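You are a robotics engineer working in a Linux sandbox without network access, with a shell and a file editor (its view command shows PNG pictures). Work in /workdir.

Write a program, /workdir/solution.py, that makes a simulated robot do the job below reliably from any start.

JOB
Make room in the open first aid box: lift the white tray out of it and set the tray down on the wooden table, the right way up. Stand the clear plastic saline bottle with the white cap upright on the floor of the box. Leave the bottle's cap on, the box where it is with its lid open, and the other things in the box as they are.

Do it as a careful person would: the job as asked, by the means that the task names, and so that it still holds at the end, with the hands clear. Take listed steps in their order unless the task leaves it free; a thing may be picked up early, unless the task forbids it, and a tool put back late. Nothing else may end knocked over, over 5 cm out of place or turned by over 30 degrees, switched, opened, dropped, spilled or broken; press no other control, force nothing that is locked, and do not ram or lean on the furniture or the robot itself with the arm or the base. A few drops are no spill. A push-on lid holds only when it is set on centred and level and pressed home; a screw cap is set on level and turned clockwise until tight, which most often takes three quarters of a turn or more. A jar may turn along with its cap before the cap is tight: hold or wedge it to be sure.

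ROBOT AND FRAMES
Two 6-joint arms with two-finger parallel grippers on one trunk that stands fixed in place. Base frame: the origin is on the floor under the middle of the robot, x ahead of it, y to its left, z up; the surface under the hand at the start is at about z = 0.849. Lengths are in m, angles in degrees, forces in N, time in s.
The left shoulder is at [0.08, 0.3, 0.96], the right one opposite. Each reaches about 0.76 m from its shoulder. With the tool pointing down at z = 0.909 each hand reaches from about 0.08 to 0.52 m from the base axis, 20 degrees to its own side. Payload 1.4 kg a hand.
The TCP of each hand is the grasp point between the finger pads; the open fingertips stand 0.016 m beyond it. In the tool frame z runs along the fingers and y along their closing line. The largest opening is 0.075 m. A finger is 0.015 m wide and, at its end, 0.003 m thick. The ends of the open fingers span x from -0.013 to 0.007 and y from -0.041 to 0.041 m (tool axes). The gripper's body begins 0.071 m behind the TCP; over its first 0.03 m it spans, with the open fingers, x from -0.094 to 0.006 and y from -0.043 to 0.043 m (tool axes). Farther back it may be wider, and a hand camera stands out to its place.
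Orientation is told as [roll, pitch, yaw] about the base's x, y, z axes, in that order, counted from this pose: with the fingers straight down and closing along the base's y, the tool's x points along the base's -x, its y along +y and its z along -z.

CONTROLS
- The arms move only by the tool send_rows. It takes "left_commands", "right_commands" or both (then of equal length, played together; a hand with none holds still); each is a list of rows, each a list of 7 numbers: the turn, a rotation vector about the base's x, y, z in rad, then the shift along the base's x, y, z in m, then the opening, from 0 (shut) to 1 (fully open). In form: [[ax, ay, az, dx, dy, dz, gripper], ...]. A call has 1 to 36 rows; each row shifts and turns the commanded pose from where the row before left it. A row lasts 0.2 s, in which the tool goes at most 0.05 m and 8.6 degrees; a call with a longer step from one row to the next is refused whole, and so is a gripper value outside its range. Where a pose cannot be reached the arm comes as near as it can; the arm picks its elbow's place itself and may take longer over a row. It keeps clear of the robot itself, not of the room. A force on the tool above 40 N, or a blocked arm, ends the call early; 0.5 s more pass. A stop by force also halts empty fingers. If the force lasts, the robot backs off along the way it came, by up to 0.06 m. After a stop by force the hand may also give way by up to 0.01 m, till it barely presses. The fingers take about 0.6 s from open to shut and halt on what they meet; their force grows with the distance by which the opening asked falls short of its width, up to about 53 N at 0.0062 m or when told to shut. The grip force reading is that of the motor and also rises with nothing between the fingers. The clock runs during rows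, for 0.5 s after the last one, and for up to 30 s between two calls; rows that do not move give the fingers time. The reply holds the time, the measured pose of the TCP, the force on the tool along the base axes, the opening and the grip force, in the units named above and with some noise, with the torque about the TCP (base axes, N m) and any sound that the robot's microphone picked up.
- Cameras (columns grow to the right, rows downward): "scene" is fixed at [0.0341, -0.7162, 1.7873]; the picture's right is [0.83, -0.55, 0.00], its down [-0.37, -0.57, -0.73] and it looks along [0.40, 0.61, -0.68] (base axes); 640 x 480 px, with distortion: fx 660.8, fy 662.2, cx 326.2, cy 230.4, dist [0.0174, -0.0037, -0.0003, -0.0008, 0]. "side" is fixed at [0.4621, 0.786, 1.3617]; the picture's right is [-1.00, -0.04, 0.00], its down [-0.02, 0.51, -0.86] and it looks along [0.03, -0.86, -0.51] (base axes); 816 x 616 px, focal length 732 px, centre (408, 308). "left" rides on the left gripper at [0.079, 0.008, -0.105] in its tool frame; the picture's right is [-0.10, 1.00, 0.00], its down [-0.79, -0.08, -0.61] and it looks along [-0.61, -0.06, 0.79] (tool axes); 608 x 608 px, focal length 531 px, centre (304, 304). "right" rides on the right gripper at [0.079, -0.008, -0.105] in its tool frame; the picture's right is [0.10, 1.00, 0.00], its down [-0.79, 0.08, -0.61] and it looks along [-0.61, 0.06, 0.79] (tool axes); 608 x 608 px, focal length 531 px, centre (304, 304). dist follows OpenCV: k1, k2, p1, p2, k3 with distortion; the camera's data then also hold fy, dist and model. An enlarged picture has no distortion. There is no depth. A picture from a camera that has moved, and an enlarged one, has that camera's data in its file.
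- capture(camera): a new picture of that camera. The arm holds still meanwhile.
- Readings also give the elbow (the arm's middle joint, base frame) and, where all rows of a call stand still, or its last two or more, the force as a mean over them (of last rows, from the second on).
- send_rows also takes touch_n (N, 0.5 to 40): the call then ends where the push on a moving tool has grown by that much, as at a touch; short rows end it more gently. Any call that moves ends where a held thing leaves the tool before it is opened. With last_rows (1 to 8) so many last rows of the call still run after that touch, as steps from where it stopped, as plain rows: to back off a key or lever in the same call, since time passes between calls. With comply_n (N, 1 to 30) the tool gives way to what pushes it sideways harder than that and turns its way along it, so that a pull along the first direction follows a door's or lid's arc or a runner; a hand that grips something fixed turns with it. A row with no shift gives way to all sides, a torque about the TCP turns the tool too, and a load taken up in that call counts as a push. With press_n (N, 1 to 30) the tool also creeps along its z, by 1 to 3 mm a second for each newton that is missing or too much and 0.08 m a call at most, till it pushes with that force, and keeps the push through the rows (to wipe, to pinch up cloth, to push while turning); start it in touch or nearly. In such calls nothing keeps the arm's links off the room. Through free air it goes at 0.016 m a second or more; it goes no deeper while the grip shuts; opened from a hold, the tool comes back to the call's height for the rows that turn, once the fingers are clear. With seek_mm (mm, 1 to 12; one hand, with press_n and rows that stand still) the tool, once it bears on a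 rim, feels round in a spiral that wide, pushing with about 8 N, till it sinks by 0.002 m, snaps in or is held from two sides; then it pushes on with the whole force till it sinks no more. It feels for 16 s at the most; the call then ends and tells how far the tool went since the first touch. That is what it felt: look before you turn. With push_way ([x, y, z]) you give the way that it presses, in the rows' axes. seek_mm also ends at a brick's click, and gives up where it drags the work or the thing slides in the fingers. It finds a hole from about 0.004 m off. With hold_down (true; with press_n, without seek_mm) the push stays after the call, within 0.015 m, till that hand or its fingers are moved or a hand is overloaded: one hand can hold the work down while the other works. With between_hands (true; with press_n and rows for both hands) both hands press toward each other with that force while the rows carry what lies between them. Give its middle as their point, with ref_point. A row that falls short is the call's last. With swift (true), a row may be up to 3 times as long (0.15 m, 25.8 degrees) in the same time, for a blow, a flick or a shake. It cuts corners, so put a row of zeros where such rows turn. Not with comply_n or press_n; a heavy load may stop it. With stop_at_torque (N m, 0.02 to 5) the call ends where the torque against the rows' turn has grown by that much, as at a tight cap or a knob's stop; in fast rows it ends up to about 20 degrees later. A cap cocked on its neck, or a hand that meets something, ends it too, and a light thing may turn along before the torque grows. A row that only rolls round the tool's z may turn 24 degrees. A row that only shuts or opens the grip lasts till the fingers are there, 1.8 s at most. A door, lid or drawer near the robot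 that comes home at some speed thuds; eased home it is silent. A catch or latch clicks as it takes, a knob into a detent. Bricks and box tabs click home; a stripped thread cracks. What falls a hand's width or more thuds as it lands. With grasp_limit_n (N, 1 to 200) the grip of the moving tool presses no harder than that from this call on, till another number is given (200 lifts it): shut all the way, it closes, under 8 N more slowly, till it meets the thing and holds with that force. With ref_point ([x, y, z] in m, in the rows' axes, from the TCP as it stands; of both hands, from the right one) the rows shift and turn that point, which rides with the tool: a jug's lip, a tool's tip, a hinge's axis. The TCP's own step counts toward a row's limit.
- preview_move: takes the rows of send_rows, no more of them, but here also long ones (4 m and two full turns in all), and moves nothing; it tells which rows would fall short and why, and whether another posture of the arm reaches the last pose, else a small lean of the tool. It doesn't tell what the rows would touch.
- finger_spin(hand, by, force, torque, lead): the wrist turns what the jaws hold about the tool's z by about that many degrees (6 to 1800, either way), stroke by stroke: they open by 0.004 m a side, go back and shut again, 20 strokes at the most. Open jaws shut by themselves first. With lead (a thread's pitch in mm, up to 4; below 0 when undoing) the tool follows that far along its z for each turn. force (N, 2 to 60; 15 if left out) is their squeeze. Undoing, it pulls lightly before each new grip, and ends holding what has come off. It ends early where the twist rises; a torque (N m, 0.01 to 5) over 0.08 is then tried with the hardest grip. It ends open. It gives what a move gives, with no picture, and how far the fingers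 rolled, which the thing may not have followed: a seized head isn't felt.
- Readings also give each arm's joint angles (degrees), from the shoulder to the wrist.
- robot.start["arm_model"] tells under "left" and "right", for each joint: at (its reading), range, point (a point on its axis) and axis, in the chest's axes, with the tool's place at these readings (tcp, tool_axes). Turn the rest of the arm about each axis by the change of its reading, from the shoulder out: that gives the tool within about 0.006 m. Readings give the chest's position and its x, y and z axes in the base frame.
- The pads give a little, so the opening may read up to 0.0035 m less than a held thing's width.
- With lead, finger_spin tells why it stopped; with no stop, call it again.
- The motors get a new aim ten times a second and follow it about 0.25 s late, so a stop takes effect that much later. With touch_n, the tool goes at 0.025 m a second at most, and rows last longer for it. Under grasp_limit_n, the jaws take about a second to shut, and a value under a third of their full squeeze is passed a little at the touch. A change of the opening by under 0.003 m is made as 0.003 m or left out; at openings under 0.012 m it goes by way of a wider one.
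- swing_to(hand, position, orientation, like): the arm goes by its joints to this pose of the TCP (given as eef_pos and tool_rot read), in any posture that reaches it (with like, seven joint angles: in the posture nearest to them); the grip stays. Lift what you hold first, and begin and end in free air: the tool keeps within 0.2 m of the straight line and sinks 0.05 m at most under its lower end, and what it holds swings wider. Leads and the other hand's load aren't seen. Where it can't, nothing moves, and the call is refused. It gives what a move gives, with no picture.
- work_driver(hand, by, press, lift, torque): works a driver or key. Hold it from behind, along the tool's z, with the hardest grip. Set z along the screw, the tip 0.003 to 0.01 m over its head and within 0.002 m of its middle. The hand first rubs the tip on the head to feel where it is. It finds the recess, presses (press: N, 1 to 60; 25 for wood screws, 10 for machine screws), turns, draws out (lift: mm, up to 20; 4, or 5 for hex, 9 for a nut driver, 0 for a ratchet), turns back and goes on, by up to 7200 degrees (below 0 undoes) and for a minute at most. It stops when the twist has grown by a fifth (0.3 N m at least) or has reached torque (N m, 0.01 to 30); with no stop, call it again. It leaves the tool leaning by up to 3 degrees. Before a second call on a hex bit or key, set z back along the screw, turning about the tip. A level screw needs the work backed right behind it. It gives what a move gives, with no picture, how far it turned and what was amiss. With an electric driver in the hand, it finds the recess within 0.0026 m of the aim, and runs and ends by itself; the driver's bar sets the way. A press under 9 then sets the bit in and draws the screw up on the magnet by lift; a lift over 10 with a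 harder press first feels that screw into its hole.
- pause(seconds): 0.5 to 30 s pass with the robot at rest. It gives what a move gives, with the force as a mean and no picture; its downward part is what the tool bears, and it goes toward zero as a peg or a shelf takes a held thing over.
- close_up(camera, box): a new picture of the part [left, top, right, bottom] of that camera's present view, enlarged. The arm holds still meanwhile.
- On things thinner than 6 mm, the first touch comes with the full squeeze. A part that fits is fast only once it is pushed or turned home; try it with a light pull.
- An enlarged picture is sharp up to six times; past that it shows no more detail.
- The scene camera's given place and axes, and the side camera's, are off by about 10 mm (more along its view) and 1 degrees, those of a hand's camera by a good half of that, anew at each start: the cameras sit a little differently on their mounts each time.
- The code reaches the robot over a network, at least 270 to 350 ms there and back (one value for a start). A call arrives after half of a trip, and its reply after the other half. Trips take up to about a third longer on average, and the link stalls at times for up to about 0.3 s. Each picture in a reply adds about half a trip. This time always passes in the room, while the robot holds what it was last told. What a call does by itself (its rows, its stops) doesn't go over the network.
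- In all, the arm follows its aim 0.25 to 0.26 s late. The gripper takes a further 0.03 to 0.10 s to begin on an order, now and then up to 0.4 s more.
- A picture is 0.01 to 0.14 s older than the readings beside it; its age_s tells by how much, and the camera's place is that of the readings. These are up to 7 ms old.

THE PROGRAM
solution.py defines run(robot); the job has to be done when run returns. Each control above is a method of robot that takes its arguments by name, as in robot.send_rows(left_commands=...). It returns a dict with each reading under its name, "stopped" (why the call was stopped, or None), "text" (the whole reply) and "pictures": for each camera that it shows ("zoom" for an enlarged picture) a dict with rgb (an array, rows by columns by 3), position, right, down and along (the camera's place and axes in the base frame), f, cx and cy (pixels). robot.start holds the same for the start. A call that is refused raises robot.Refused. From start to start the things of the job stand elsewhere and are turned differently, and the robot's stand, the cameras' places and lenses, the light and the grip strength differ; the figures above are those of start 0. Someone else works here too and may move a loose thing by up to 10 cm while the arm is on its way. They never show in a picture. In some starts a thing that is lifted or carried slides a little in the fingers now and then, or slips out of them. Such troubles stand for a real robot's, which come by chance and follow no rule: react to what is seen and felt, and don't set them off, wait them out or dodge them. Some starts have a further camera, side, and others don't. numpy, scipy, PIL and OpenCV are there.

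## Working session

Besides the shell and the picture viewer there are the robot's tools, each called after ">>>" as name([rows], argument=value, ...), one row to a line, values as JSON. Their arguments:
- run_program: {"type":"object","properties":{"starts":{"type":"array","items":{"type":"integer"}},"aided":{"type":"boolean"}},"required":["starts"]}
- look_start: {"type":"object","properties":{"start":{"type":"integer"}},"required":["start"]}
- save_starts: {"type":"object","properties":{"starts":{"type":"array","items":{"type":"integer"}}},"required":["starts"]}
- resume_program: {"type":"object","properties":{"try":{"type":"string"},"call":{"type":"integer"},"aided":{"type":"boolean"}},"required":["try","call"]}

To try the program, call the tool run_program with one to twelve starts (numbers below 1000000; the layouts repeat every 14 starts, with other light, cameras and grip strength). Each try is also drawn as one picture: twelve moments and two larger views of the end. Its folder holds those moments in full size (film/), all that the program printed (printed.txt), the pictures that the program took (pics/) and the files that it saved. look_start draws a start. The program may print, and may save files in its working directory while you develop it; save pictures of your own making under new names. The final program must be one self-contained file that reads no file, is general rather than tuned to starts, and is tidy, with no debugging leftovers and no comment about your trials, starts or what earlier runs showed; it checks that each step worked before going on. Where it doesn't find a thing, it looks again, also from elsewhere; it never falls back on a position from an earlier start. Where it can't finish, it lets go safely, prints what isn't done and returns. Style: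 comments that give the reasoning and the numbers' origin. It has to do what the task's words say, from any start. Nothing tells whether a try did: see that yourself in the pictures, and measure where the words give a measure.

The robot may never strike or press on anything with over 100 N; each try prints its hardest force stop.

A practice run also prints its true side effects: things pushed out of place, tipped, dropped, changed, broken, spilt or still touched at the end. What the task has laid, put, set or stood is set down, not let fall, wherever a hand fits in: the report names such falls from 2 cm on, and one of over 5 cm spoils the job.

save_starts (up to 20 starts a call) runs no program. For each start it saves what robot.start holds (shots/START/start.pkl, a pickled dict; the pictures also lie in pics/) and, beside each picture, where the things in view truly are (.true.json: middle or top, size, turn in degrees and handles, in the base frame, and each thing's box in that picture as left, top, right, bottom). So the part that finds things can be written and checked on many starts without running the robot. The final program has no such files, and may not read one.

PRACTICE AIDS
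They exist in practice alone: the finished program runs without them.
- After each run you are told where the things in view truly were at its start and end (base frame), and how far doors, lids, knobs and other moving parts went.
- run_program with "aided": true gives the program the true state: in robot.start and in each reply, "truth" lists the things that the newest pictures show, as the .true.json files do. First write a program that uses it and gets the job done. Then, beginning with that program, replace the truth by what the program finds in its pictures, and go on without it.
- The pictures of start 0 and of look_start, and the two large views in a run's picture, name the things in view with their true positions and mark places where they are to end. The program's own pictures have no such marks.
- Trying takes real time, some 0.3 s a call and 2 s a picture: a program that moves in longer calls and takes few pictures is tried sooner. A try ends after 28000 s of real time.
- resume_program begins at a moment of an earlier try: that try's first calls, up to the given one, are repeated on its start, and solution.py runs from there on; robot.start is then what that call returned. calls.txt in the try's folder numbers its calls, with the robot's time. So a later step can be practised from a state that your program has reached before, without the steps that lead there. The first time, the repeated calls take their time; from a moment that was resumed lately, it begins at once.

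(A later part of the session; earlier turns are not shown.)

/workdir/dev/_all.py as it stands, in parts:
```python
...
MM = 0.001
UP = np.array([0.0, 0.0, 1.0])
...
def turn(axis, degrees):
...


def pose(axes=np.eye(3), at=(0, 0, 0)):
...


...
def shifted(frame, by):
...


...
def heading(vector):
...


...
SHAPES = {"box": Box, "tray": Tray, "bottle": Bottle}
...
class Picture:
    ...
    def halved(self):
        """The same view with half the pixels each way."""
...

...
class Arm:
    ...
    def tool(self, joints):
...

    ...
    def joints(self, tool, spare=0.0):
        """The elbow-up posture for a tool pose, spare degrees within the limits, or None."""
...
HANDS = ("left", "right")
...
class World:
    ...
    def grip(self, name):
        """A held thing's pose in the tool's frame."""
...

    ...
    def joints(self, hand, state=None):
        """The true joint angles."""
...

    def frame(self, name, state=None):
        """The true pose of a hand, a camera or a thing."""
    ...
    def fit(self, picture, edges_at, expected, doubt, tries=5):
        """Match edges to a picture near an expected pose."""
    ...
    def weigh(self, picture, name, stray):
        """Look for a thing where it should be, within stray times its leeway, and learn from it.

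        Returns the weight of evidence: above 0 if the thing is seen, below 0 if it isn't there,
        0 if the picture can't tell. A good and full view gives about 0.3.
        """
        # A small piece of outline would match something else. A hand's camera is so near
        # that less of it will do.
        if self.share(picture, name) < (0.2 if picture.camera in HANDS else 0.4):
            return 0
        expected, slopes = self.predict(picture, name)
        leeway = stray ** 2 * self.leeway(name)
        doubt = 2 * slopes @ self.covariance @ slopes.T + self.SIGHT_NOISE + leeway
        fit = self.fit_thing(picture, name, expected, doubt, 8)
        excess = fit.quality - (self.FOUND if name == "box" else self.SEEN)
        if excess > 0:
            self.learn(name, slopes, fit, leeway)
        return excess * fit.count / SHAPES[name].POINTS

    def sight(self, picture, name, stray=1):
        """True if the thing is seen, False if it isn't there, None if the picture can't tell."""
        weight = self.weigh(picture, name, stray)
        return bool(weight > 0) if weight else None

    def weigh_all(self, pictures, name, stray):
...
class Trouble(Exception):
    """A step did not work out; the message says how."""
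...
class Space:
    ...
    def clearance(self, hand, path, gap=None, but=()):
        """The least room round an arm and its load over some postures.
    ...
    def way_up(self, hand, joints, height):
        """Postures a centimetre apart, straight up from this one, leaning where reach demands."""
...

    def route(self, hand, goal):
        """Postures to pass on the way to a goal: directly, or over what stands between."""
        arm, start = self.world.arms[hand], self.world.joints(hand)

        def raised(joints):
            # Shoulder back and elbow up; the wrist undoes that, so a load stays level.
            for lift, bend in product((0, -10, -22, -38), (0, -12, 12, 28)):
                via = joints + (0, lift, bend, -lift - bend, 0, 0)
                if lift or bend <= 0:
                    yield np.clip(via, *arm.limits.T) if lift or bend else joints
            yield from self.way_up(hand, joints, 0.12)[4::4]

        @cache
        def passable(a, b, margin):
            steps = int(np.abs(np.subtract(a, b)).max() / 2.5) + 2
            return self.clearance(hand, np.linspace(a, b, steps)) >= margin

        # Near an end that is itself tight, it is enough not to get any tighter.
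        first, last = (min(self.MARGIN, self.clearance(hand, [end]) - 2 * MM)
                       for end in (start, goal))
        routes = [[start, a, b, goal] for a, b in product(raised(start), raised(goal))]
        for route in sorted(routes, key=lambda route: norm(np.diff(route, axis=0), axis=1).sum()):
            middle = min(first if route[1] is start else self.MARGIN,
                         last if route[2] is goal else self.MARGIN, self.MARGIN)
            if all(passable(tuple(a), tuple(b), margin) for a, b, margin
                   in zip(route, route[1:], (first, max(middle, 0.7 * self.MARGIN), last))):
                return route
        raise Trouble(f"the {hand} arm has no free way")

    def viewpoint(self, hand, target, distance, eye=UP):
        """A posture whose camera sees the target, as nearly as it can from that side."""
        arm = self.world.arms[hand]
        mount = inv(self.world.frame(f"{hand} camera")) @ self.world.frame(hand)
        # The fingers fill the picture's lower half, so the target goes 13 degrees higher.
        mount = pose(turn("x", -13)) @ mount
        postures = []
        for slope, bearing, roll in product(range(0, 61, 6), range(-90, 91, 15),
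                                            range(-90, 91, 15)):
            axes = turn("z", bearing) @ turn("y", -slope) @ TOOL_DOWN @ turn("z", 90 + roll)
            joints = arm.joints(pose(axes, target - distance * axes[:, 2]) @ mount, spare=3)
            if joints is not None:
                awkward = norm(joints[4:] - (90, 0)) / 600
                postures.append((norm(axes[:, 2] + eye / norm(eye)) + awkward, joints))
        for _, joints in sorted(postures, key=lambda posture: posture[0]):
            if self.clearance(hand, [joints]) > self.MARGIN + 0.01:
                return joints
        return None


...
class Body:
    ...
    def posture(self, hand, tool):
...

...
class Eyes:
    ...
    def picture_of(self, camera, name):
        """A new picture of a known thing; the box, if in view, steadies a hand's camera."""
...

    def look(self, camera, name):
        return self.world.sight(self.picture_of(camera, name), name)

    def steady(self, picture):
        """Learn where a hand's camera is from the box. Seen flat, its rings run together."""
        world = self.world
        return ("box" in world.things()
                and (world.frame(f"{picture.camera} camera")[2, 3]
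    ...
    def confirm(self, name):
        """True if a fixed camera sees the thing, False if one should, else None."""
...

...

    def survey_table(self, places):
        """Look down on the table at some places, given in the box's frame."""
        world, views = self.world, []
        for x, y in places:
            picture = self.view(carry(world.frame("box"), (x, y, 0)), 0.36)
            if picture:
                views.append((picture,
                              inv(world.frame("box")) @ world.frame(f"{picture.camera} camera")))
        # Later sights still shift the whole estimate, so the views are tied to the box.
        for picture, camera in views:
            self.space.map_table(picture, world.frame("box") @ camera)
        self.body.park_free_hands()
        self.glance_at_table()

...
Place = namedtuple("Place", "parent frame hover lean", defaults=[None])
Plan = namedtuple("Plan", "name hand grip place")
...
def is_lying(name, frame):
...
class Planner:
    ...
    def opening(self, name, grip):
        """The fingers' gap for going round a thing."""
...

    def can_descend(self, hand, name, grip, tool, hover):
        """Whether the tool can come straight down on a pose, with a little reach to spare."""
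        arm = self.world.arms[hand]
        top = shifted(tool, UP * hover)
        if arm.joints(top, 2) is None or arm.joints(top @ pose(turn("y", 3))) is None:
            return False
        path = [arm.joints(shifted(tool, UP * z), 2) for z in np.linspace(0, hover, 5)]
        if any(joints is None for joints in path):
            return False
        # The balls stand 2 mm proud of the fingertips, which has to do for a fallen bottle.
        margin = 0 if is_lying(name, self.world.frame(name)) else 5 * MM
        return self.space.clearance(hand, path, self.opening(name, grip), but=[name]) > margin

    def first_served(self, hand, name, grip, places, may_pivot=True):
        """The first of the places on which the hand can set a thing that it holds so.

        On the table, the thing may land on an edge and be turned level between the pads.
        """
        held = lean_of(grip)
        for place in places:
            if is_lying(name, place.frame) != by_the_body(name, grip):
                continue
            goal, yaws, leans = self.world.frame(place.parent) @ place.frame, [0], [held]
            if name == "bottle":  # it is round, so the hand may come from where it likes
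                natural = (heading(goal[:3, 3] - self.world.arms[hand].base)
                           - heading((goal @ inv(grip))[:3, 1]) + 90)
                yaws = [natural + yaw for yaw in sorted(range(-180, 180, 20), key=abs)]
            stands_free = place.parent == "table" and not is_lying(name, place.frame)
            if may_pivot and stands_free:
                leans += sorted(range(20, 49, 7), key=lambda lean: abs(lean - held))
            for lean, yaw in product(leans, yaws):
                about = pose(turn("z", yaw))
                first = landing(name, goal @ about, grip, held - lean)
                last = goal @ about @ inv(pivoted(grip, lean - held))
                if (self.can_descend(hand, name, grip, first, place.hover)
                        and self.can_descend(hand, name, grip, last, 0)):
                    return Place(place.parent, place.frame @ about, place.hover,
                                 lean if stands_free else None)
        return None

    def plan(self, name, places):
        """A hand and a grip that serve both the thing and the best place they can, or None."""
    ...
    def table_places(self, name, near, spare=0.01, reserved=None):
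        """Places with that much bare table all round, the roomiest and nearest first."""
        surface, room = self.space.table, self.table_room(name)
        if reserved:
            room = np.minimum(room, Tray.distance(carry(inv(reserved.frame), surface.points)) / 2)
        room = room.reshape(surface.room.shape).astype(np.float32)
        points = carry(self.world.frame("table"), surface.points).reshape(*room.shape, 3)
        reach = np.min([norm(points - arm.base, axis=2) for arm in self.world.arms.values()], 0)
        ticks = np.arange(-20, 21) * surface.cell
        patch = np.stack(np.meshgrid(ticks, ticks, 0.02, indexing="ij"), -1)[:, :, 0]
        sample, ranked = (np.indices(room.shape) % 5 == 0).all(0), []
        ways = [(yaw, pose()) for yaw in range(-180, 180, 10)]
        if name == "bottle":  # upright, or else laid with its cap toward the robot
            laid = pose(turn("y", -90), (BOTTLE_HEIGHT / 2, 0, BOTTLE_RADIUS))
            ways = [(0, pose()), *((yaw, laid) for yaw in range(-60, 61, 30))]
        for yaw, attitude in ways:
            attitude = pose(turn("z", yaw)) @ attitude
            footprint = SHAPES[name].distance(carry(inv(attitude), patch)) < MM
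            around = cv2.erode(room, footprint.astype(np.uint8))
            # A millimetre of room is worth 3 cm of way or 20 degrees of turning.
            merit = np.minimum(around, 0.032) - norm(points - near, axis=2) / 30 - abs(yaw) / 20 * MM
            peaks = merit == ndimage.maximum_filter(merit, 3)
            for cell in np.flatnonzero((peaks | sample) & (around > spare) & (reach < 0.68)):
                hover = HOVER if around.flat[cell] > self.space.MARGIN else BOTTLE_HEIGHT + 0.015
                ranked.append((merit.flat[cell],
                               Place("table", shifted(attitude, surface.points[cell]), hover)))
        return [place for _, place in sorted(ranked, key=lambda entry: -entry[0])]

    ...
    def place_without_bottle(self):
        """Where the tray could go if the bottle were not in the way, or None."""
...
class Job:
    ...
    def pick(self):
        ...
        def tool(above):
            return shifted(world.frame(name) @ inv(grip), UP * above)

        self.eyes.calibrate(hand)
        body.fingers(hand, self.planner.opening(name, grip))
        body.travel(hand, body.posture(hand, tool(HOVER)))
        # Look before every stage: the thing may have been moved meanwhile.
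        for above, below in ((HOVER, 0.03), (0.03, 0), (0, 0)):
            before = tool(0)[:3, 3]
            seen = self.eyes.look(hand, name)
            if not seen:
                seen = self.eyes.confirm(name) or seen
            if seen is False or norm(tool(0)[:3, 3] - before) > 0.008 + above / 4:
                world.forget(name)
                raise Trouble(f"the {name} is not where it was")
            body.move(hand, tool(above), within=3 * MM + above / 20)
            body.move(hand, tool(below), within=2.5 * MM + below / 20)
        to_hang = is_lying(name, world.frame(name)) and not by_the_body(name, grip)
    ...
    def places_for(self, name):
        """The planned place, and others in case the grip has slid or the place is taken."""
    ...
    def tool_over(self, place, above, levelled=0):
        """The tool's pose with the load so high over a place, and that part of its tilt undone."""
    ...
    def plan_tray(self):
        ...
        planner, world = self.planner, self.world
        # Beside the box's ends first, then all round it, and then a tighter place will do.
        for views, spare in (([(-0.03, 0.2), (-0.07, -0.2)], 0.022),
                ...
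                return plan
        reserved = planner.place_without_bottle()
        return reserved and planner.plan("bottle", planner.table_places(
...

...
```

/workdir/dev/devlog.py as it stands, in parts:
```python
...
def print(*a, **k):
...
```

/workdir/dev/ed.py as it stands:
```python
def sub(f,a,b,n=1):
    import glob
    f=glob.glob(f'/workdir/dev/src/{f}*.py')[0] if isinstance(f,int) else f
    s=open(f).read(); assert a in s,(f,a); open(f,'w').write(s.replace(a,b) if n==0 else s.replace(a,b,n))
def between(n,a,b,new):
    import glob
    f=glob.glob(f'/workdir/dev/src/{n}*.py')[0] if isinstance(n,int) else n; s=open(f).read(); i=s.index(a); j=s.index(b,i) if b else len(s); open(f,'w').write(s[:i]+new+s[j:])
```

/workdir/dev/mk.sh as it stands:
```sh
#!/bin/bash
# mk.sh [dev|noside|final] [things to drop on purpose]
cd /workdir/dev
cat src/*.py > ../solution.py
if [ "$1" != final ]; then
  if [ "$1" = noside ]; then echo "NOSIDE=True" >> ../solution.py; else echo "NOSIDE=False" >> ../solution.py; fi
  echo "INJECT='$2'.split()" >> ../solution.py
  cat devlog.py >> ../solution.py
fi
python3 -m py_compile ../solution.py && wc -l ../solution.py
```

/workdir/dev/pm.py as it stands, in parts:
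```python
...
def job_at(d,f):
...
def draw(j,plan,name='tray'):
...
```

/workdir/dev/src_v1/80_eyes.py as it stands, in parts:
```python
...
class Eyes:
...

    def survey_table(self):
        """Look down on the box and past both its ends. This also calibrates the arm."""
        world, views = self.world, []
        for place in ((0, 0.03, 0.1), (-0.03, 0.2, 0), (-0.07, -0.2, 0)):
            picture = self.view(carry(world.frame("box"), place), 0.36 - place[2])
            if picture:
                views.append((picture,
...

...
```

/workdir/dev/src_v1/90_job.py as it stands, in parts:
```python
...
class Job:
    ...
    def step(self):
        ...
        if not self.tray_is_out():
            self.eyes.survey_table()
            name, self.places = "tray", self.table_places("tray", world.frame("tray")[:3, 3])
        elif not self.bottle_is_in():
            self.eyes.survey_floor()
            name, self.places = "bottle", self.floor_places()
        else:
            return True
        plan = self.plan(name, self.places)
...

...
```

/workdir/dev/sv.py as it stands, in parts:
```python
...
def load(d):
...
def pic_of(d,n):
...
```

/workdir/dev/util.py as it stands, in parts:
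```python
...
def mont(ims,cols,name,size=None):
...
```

```bash
cd /workdir/dev; export OMP_NUM_THREADS=1 OPENBLAS_NUM_THREADS=1; python3 - <<'E'
from sv import *
ims=[]
for r,ns in (('012_start38',(18,26,27)),('012_start35',(18,26,27))):
    d,S,st=load(r)
    for n in ns: 
        im=pic_of(d,n).rgb; ims.append(cv2.resize(im,None,fx=480/len(im),fy=480/len(im),interpolation=cv2.INTER_AREA))
mont(ims,3,'a')
E
```

```text
(no output)
```

View /workdir/tmp/a.png

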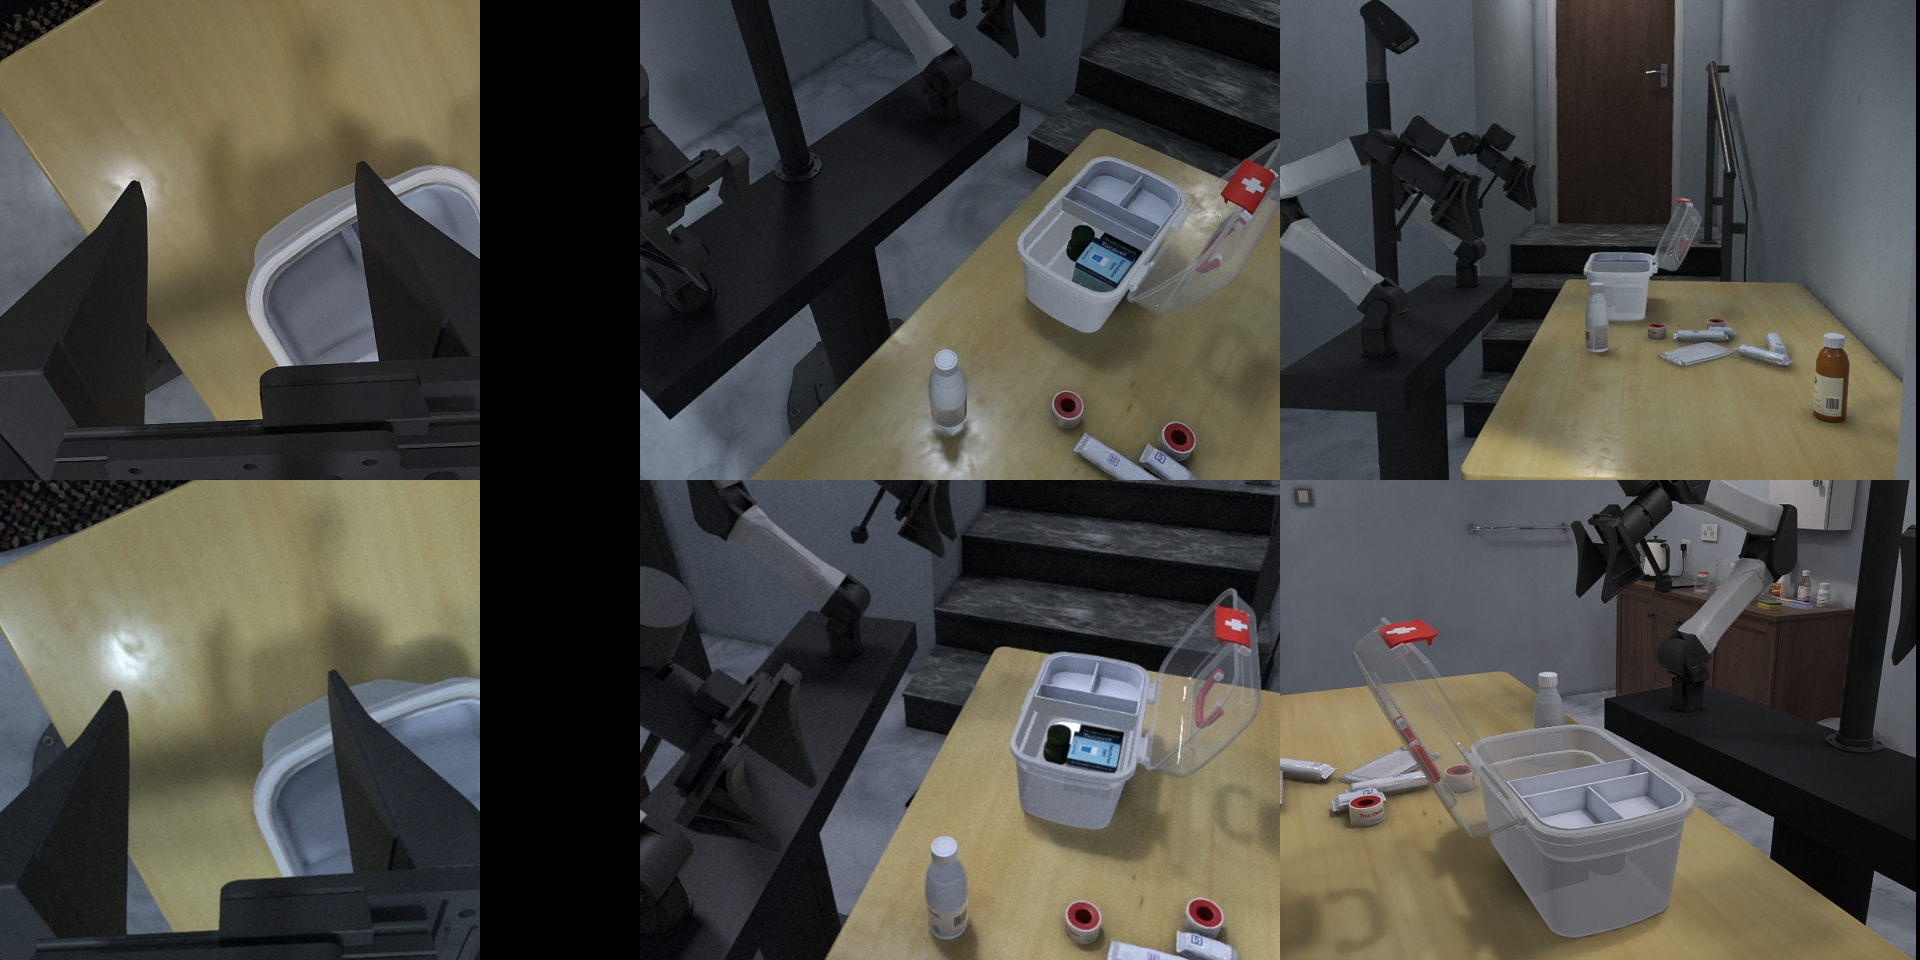

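```bash
cd /workdir/dev; export OMP_NUM_THREADS=1 OPENBLAS_NUM_THREADS=1; cat > t11.py <<'E'
# t11.py run sight : route from the logged state to the first served place
from pm import *
np.set_printoptions(precision=0,suppress=True,linewidth=220)
def state(r,i):
    d,S,st=load(r); j,plan=job_at(d,sorted(glob.glob(d+'/plan*tray.pkl'))[-1]); snap=S[i][5]; w=j.world
    w.slots=dict(snap['slots']); w.links=dict(snap['links']); w.state=snap['state'].copy(); w.covariance=snap['covariance'].copy(); w.reading=snap['reading']
    j.plan=Plan('tray',plan[0],plan[1],Place(*plan[2])); return j
if __name__=='__main__':
    j=state(sys.argv[1],int(sys.argv[2])); w=j.world; h=j.plan.hand
    place=j.planner.first_served(h,'tray',w.grip('tray'),j.places_for('tray')); print(place.frame[:3,3]*1e3,place.hover,place.lean)
    g=j.body.posture(h,j.tool_over(place,place.hover)); s=w.joints(h); print(s,g,j.space.clearance(h,[s])*1e3,j.space.clearance(h,[g])*1e3)
    print(np.array([j.space.clearance(h,[q])*1e3 for q in np.linspace(s,g,15)]))
    for q in (s,g): print('up',np.array([j.space.clearance(h,[x])*1e3 for x in j.space.way_up(h,q,.12)]))
    t=time.time()
    try: print(j.space.route(h,g))
    except Trouble as e: print(e)
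    print(time.time()-t)
E
python3 t11.py 012_start38 23 & python3 t11.py 012_start44 28 > /tmp/b.txt; wait; cat /tmp/b.txt
```

```text
[695. 370.   0.] 0.06 43.90382696402496
[ 20.  10.  91.  36. 105.  16.] [ -7.  49.  55.  34.  77. -12.] 25.9147615338215 5.87040917216404
[ 26.  11.  -5. -21. -37. -35. -37. -35. -28. -26. -18. -12. -18. -12.   6.]
up [26. 30. 34. 39. 43. 47. 52. 56. 57. 54. 51. 51. 51.]
up [ 6.  6.  6.  6.  6.  6.  6.  7. 11. 15. 18. 21. 20.]
the left arm has no free way
3.041790246963501
[620. 415.   0.] 0.15650000000000003 45.116921692977115
[ 23.  10.  92.  36. 106.  16.] [-13.  31.  63.  48.  64. -35.] 20.34475125471763 23.724025581703238
[ 20.   8.  -4. -15. -24. -30. -35. -40. -39. -37. -33. -21.  -6.   8.  24.]
up [20. 25. 29. 33. 37. 41. 46. 50. 54. 55. 52. 50. 49.]
up [24. 24. 24. 24. 24. 24. 24. 23. 23. 23. 23. 24. 25.]
the left arm has no free way
3.114821434020996
```

```bash
cd /workdir/dev; export OMP_NUM_THREADS=1 OPENBLAS_NUM_THREADS=1; python3 - <<'E'
from ed import *
between(60,'    def route(self, hand, goal):','    def viewpoint','''    def route(self, hand, goal):
        """Postures to pass on the way to a goal: directly, or round what stands between."""
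        arm, start = self.world.arms[hand], self.world.joints(hand)

        def room(a, b):
            return self.clearance(hand, np.linspace(a, b, int(np.abs(a - b).max() / 2.5) + 2))

        def exits(end):
            """Postures above and behind an end, and the room to keep from there on."""
            # Near an end that is itself tight, it is enough not to get any tighter.
            least = min(self.MARGIN, self.clearance(hand, [end]) - 2 * MM)
            # Shoulder back and elbow in; the wrist undoes that, so a load stays level.
            vias = [np.clip(end + (0, lift, bend, -lift - bend, 0, 0), *arm.limits.T)
                    for lift, bend in product((0, -10, -22, -38, -55), (-12, 0, 12, 28, 45))]
            vias += self.way_up(hand, end, 0.12)[4::4]
            return [(end, max(least, 0.7 * self.MARGIN)),
                    *((via, self.MARGIN) for via in vias if room(end, via) >= least)]

        routes = [([start, a, b, goal], min(first, last))
                  for (a, first), (b, last) in product(exits(start), exits(goal))]
        routes.sort(key=lambda entry: norm(np.diff(entry[0], axis=0), axis=1).sum())
        for route, least in routes:
            if room(route[1], route[2]) >= least:
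                return route
        raise Trouble(f"the {hand} arm has no free way")

''')
sub(85,'''        return self.space.clearance(hand, path, self.opening(name, grip), but=[name]) > margin
''','''        # The top is reached at speed, so it needs more room.
        return all(self.space.clearance(hand, part, self.opening(name, grip), but=[name]) > least
                   for part, least in ((path[-1:], 3 * margin), (path[:-1], margin)))
''')
sub(85,'self.can_descend(hand, name, grip, last, 0)','self.can_descend(hand, name, grip, last, 0.03)')
sub(85,'np.minimum(around, 0.032)','np.minimum(around, 0.028)')
E
cat > t12.py <<'E'
# routes to many served places
from t11 import *
j=state(sys.argv[1],int(sys.argv[2])); w=j.world; h=j.plan.hand
P=j.planner.table_places('tray',w.frame('tray')[:3,3],.01); rng=np.random.default_rng(0); n=0; T=[]
for k in [*range(400),*rng.permutation(len(P))]:
    if k<400 and n>2 and rng.random()<.9: continue
    place=j.planner.first_served(h,'tray',w.grip('tray'),[P[k]],False)
    if not place: continue
    g=j.body.posture(h,j.tool_over(place,place.hover)); t=time.time(); n+=1
    try: r=j.space.route(h,g); o=f'{(r[1]-r[0])[1:3]} {(r[2]-r[3])[1:3]}'
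    except Trouble as e: o='FAIL'
    T.append(time.time()-t)
    if o=='FAIL' or n<6: print(k,place.frame[:2,3]*1e3,round(heading(place.frame[:,0])),round(place.hover,2),o,round(j.space.clearance(h,[g])*1e3))
    if n==30: break
print(n,np.mean(T),max(T))
E
python3 t12.py 012_start38 23 & python3 t12.py 012_start44 28 > /tmp/b.txt; wait; cat /tmp/b.txt
```

```text
3 [695. 390.] 0 0.06 [0. 0.] [-38.  12.] 21
9 [695. 390.] -10 0.06 FAIL 26
9 [695. 390.] -10 0.06 FAIL 26
3 2.075318177541097 2.7705960273742676
580 [620. 415.] -30 0.16 FAIL 24
1 2.277157783508301 2.277157783508301
```

```bash
cd /workdir/dev; export OMP_NUM_THREADS=1 OPENBLAS_NUM_THREADS=1; python3 - <<'E'
from ed import *
between(60,'    def route(self, hand, goal):','    def viewpoint','''    def route(self, hand, goal):
        """Postures to pass on the way to a goal: directly, or round what stands between."""
        arm, start, goal = self.world.arms[hand], tuple(self.world.joints(hand)), tuple(goal)

        @cache
        def room(a, b):
            steps = int(np.abs(np.subtract(a, b)).max() / 2.5) + 2
            return self.clearance(hand, np.linspace(a, b, steps))

        def exits(end):
            # Shoulder back and elbow in; the wrist undoes that, so a load stays level.
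            vias = [np.clip(np.add(end, (swing, lift, bend, -lift - bend, 0, 0)), *arm.limits.T)
                    for swing, lift, bend in product((0, -9, 9), (0, -10, -22, -38, -55),
                                                     (-12, 0, 12, 28, 45)) if lift + bend < 10]
            return [end, *map(tuple, vias + self.way_up(hand, np.array(end), 0.12)[4::4])]

        routes = [(start, a, b, goal) for a, b in product(exits(start), exits(goal))]
        routes.sort(key=lambda route: norm(np.diff(route, axis=0), axis=1).sum() + len(set(route)))
        for margin, route in product((self.MARGIN, 0.6 * self.MARGIN), routes):
            # Near an end that is itself tight, it is enough not to get any tighter.
            first, last = (min(margin, room(end, end) - 2 * MM) for end in (start, goal))
            middle = min(first if route[1] is start else margin, last if route[2] is goal else margin)
            if (room(*route[:2]) >= first and room(*route[2:]) >= last
                    and room(*route[1:3]) >= max(middle, 0.7 * margin)):
                return np.array(route)
        raise Trouble(f"the {hand} arm has no free way")

''')
E
sed -i 's/\[P\[k\]\],False/[P[k]]/' t12.py; python3 t12.py 012_start38 23 & python3 t12.py 012_start44 28 > /tmp/b.txt; wait; cat /tmp/b.txt
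```

```text
3 [695. 390.] 0 0.06 [0. 0.] [-38.  12.] 21
5 [720. 390.] 0 0.06 [-10.   0.] [-38.  28.] 21
9 [695. 390.] -10 0.06 [-10. -12.] [-22.  12.] 26
3 [695. 390.] 0 0.06 [0. 0.] [-38.  12.] 21
4 1.0300885438919067 1.3714261054992676
580 [620. 415.] -30 0.16 [  1. -10.] [-22.  12.] 24
607 [595. 415.] -30 0.16 [  0. -12.] [-10.   0.] 24
2 0.5659538507461548 0.654855489730835
```

```bash
cd /workdir/dev; export OMP_NUM_THREADS=1 OPENBLAS_NUM_THREADS=1; grep -E "capture view_with<view|PLAN tray" ../runs/012_start35/log.txt | cut -c1-50; python3 - <<'E'
from pm import *
d,S,st=load('012_start35'); f=sorted(glob.glob(d+'/plan*tray.pkl'))[1]; j,plan=job_at(d,f); ims=[draw(j,plan)]
import re
ns=[int(x) for x in re.findall(r'\[(\d+)\] capture view_with<view',open(d+'/log.txt').read())][2:5]
ims+=[cv2.resize(pic_of(d,n).rgb,(384,384)) for n in ns]
mont(ims,2,'a')
E
awk '/^PLAN tray places=187/{f=1} f{print} /touch/{if(f) exit}' ../runs/012_start35/log.txt | grep -E "route|travel|tray@left" | sed 's/  */ /g' | cut -c1-170
```

```text
[18] capture view_with<view left
[24] capture view_with<view right
PLAN tray places=0 None 0.1s errors [-0.2 -0.   0.
[29] capture view_with<view left
[31] capture view_with<view left
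[33] capture view_with<view left
[37] capture view_with<view right
PLAN tray places=187 ('left', 36, array([ -0. , -6
[104] capture view_with<view left
[107] capture view_with<view right
 route [0. 0.] [0. 0.] 0.0s
[42] send_rows travel left n=17 t=141.8 F=[-7.3, 3.9, -3.0] gap=0.028 gf=0.1 
 sight#22 left tray@left +0.07 q=0.38 rel [-2.1 -0.1 0.9 -1.3 -1.8 2.4] now [ 528.8 130.3 1000.7] yaw -5.2 tilt 2.2 tcp [ 0.9 -62.1 24.6] lean 37
 sight#23 scene tray@left +0.11 q=0.40 rel [-0.9 -0.4 -0.3 1.3 -1.4 0.4] now [ 529.7 128.7 1000.9] yaw -5.5 tilt 3.1 tcp [ 0.7 -62. 24.1] lean 37
 sight#24 side tray@left +0.28 q=0.50 rel [-0.5 0. -0.1 0.4 1.2 -0.2] now [ 529.6 128.9 1000.5] yaw -5.5 tilt 3.6 tcp [ 0.7 -62. 23.8] lean 37
 route [0. 0.] [ 0. -12.] 0.1s
[59] send_rows travel left n=36 t=177.1 F=[1.9, 0.1, 1.0] gap=0.002 gf=22.7 
 sight#25 left tray@left +0.07 q=0.36 rel [-0.6 -3.4 0.2 0. -0.1 -6.8] now [428.7 296.1 995.8] yaw -79.8 tilt 3.3 tcp [ 2.2 -62.2 30. ] lean 33
 sight#26 scene tray@left +0.27 q=0.54 rel [-0.2 0.1 -0.3 2. 1.8 -1.3] now [428.6 294.4 995.7] yaw -79.9 tilt 3.1 tcp [ 1.4 -62.5 30.3] lean 33
 sight#27 side tray@left +0.34 q=0.58 rel [-0.3 -0.1 -0. -0.4 0.8 0.6] now [428.6 294.2 995.6] yaw -79.9 tilt 3.3 tcp [ 1.4 -62.6 30.1] lean 33
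 sight#32 left tray@left +0.09 q=0.38 rel [ 0.2 -0. 0.1 -0.2 0. 0. ] now [428.3 294.1 928.4] yaw -79.9 tilt 0.2 tcp [ 1.7 -62.5 30.2] lean 33
 sight#33 scene tray@left +0.25 q=0.53 rel [ 0.1 0.1 0.1 -0.3 0.1 0.5] now [428.6 294.6 928.4] yaw -79.8 tilt 0.1 tcp [ 1.6 -62.5 30.2] lean 33
 sight#34 side tray@left +0.31 q=0.53 rel [-0.1 -0. 0. -1.2 0.6 0.1] now [428.3 295. 928.5] yaw -79.8 tilt 0.2 tcp [ 1.8 -62.5 30.2] lean 33
 sight#35 left tray@left +0.09 q=0.39 rel [-0. -1.3 -0.1 0.4 0.3 -4.7] now [429.1 294.6 873.9] yaw -79.8 tilt 1.5 tcp [ 2.3 -62.8 34.9] lean 32
 sight#36 scene tray@left +0.16 q=0.46 rel [ 0.2 -0. -0.1 0.5 0. -0. ] now [429.3 294.3 873.9] yaw -79.9 tilt 1.4 tcp [ 2.1 -62.8 35.1] lean 32
 sight#37 side tray@left +0.27 q=0.51 rel [-0.3 -0.2 0. -0.4 0.5 0.2] now [429.2 294.3 874.1] yaw -79.9 tilt 1.7 tcp [ 2.2 -62.9 34.8] lean 32
 sight#38 left tray@left +0.10 q=0.41 rel [ 0. 0. -0.1 0.1 -0. -0.1] now [429.1 295.6 861.1] yaw -80.6 tilt 4.8 tcp [ 2.2 -62.9 35. ] lean 32
 sight#39 scene tray@left +0.17 q=0.50 rel [ 0. 0. -0.1 0.3 -0. -0.2] now [429.1 295.4 861. ] yaw -80.7 tilt 4.7 tcp [ 2.2 -62.9 35. ] lean 32
 sight#40 side tray@left +0.25 q=0.52 rel [-0. -0.2 -0.1 0.8 0.6 0.7] now [429.3 294.6 861.6] yaw -80.8 tilt 4.9 tcp [ 2.1 -62.9 35. ] lean 32
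 sight#41 left tray@left +0.09 q=0.39 rel [-0.2 6.3 0.4 -3.8 -0.3 0.7] now [432.7 294.9 844.6] yaw -79.7 tilt 0.5 tcp [ 1.6 -62.8 34.5] lean 38
 sight#42 scene tray@left +0.16 q=0.52 rel [ 0.1 0.1 0.1 -1. -0.2 0.5] now [432.6 295.8 844.7] yaw -79.6 tilt 0.6 tcp [ 2.2 -62.7 34.3] lean 38
 sight#43 side tray@left +0.20 q=0.48 rel [-0.4 -0.1 0. -0.1 0.1 0.3] now [432.4 295.6 844.8] yaw -79.6 tilt 0.3 tcp [ 2.2 -62.7 34. ] lean 38
```

View /workdir/tmp/a.png

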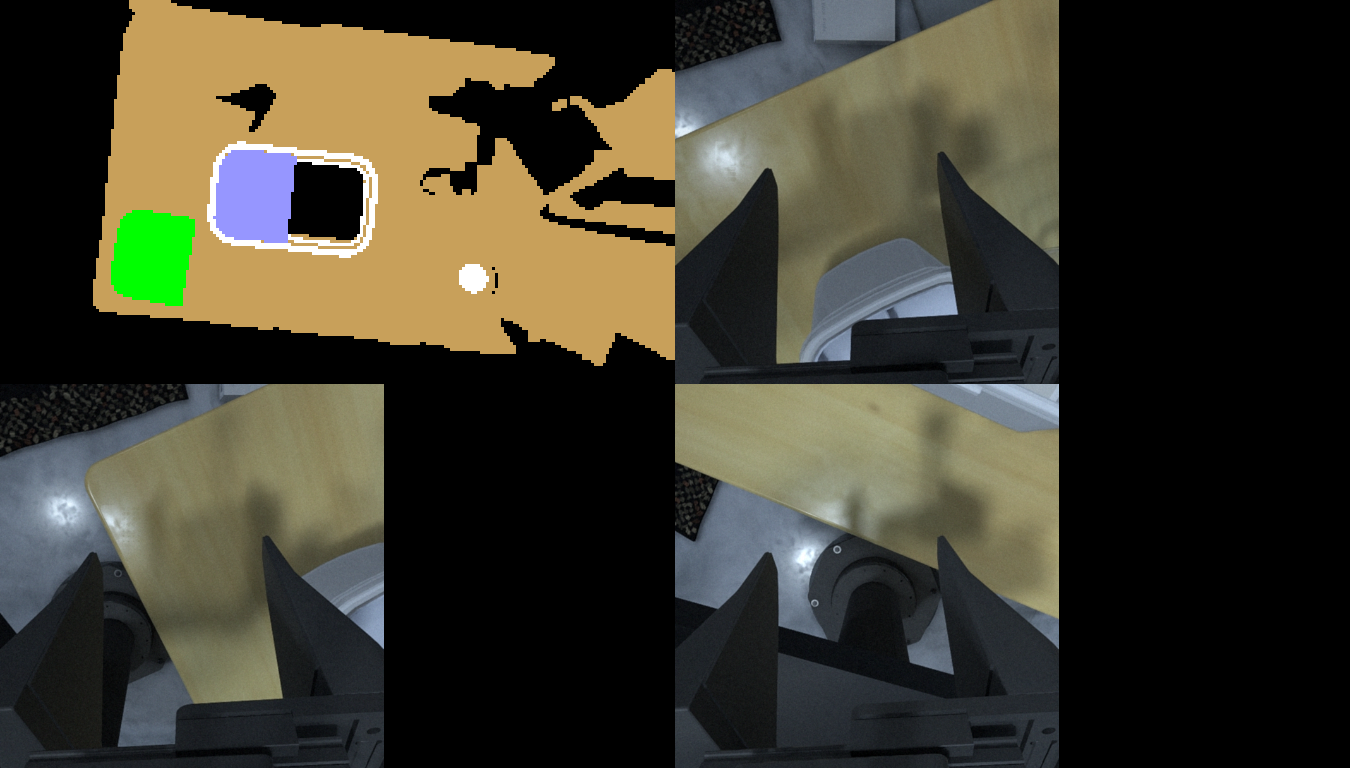

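```bash
cd /workdir/dev; export OMP_NUM_THREADS=1 OPENBLAS_NUM_THREADS=1; python3 - <<'E'
from ed import *
between(85,'    def can_descend(','    def first_served','''    def can_descend(self, hand, name, grip, tool, hover):
        """Whether the tool can come straight down on a pose, with reach and room to spare."""
        arm = self.world.arms[hand]
        care = 0.5 if self.world.load(hand) else 1  # a grip turns out a little unlike its plan
        path = [arm.joints(shifted(tool, UP * z), 2 * care) for z in np.linspace(hover, 0, 5)]
        steeper = arm.joints(shifted(tool, UP * hover) @ pose(turn("y", 3 * care)))
        if any(joints is None for joints in (steeper, *path)):
            return False
        # The balls stand 2 mm proud of the fingertips, which has to do for a fallen bottle.
        margin = 0 if is_lying(name, self.world.frame(name)) else 5 * MM * care
        # The top is reached at speed, so it needs more room.
        return all(self.space.clearance(hand, part, self.opening(name, grip), but=[name]) > least
                   for part, least in ((path[:1], 3 * margin), (path[1:], margin)))

''')
sub(50,'''        return excess * fit.count / SHAPES[name].POINTS
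''','''        # A near miss tells nothing: where a thing is gone, the match is 0.15 at best.
        return 0 if -0.05 < excess < 0 else excess * fit.count / SHAPES[name].POINTS
''')
sub(80,'''    def look(self, camera, name):
        return self.world.sight(self.picture_of(camera, name), name)
''','''    def look(self, camera, name):
        picture = self.picture_of(camera, name)
        seen = self.world.sight(picture, name)
        if camera in HANDS and not seen:  # from near, rounded edges blur over too many pixels
            return self.world.sight(picture.halved(), name)
        return seen
''')
sub(90,'''            seen = self.eyes.look(hand, name)
            if not seen:
                seen = self.eyes.confirm(name) or seen
            if seen is False or norm(tool(0)[:3, 3] - before) > 0.008 + above / 4:
''','''            by_hand = self.eyes.look(hand, name)
            seen = by_hand or self.eyes.confirm(name)
            if seen is None and above:  # at the last, the hand's camera sees too little of it
                seen = by_hand
            if seen is False or norm(tool(0)[:3, 3] - before) > 0.008 + above / 4:
''')
between(90,'        # Beside the box\'s ends first','        reserved = planner.place_without_bottle()','''        self.eyes.survey_table()
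        for spare in (0.022, 0.014):  # a load lands within 6 mm or so of its aim
            places = planner.table_places("tray", world.frame("tray")[:3, 3], spare)
            plan = planner.plan("tray", places)
            if plan:
                return plan
''')
sub(80,'''    def survey_table(self, places):
        """Look down on the table at some places, given in the box's frame."""
        world, views = self.world, []
        for x, y in places:
''','''    def survey_table(self):
        """Look down on the table round the box. The views overlap, as each has a spot of glare."""
        world, views = self.world, []
        for x, y in ((0.07, 0.26), (-0.03, 0.2), (-0.12, 0.24), (-0.15, 0), (-0.07, -0.2),
                     (-0.07, -0.33)):
''')
E
cat t8.py; grep -h -E "^ +sight.* -0\.[0-9]+ q=" ../runs/01[12]*/log.txt | sed -E 's/.*sight#[0-9]+ ([a-z]+) ([a-z@]+) .* q=([0-9.]+).*/\2 \3/' | sort | awk '{a[$1]=a[$1]" "$2*100} END {for (k in a) print k,a[k]}'
```

```text
from pm import *
np.set_printoptions(precision=1,suppress=True,linewidth=220)
for r in sys.argv[1:]:
    d=glob.glob(f'/workdir/runs/{r}')[0]
    for f,spare in zip(sorted(glob.glob(d+'/plan*tray.pkl')),(.022,.014)):
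        j,_=job_at(d,f); P=j.planner; t=time.time(); j.space.map_under('bottle'); pl=P.table_places('tray',j.world.frame('tray')[:3,3],spare); p=P.plan('tray',pl)
        print(r,len(pl),p and (p.hand,round(lean_of(p.grip)),inv(p.grip)[:3,3]*1e3,p.place.frame[:3,3]*1e3,round(heading(p.place.frame[:,0])),p.place.hover),round(time.time()-t,1))
tray@box  0 5 5 12 12 12 12 12 12 13 13 14 14 14 15 15 16 16 16 17 18 19 19 19 20 20 20 20 20 20 20 20 20 20 20 21 21 21 21 21 21
tray@right  0
box@table  28
tray@askew  3 4 4 7 8 9 9 10
tray@left  0 0 5 6 7 12 17 18 19 19 20
bottle@table  0 0 0 0 0 0 0 0 0 0 0 0 1 1 1 1 1 1 1 1 1 1 1 1 1 1 1 1 1 2 2 2 2 2 2 2 2 2 2 2 2 3 3 3 4 4 5 5 5 5 6 6 6 7 7 7 7 8 9 9 11 11 13 13 13 13 13 14 14 14 14 14 14 15 15 15 15 15 16 16 16 17 17 17 17 17 17 17 17 17 17 17 17 17 17 17 17 17 17 18 18 18 18 18 18 18 18 18 18 19 19 19 19 19 19 19 19 19 19 19 19 19 19 19 20 20 20 20 20 20 20 20 21 21 21 21
bottle@askew  2 5 6 7 7 7 7 8 9 9 10 10 10 10 10 11 11 11 11 11 11 11 11 12 12 19 21
```

```bash
cd /workdir/dev; export OMP_NUM_THREADS=1 OPENBLAS_NUM_THREADS=1; python3 - <<'E'
from ed import *
sub(50,'''        # A near miss tells nothing: where a thing is gone, the match is 0.15 at best.
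        return 0 if -0.05 < excess < 0 else excess * fit.count / SHAPES[name].POINTS
''','''        return excess * fit.count / SHAPES[name].POINTS
''')
sub(50,'''        return bool(weight > 0) if weight else None
''','''        return None if -0.02 < weight <= 0 else bool(weight > 0)  # a near miss tells nothing
''')
E
./mk.sh dev
```

```text
2056 ../solution.py
```

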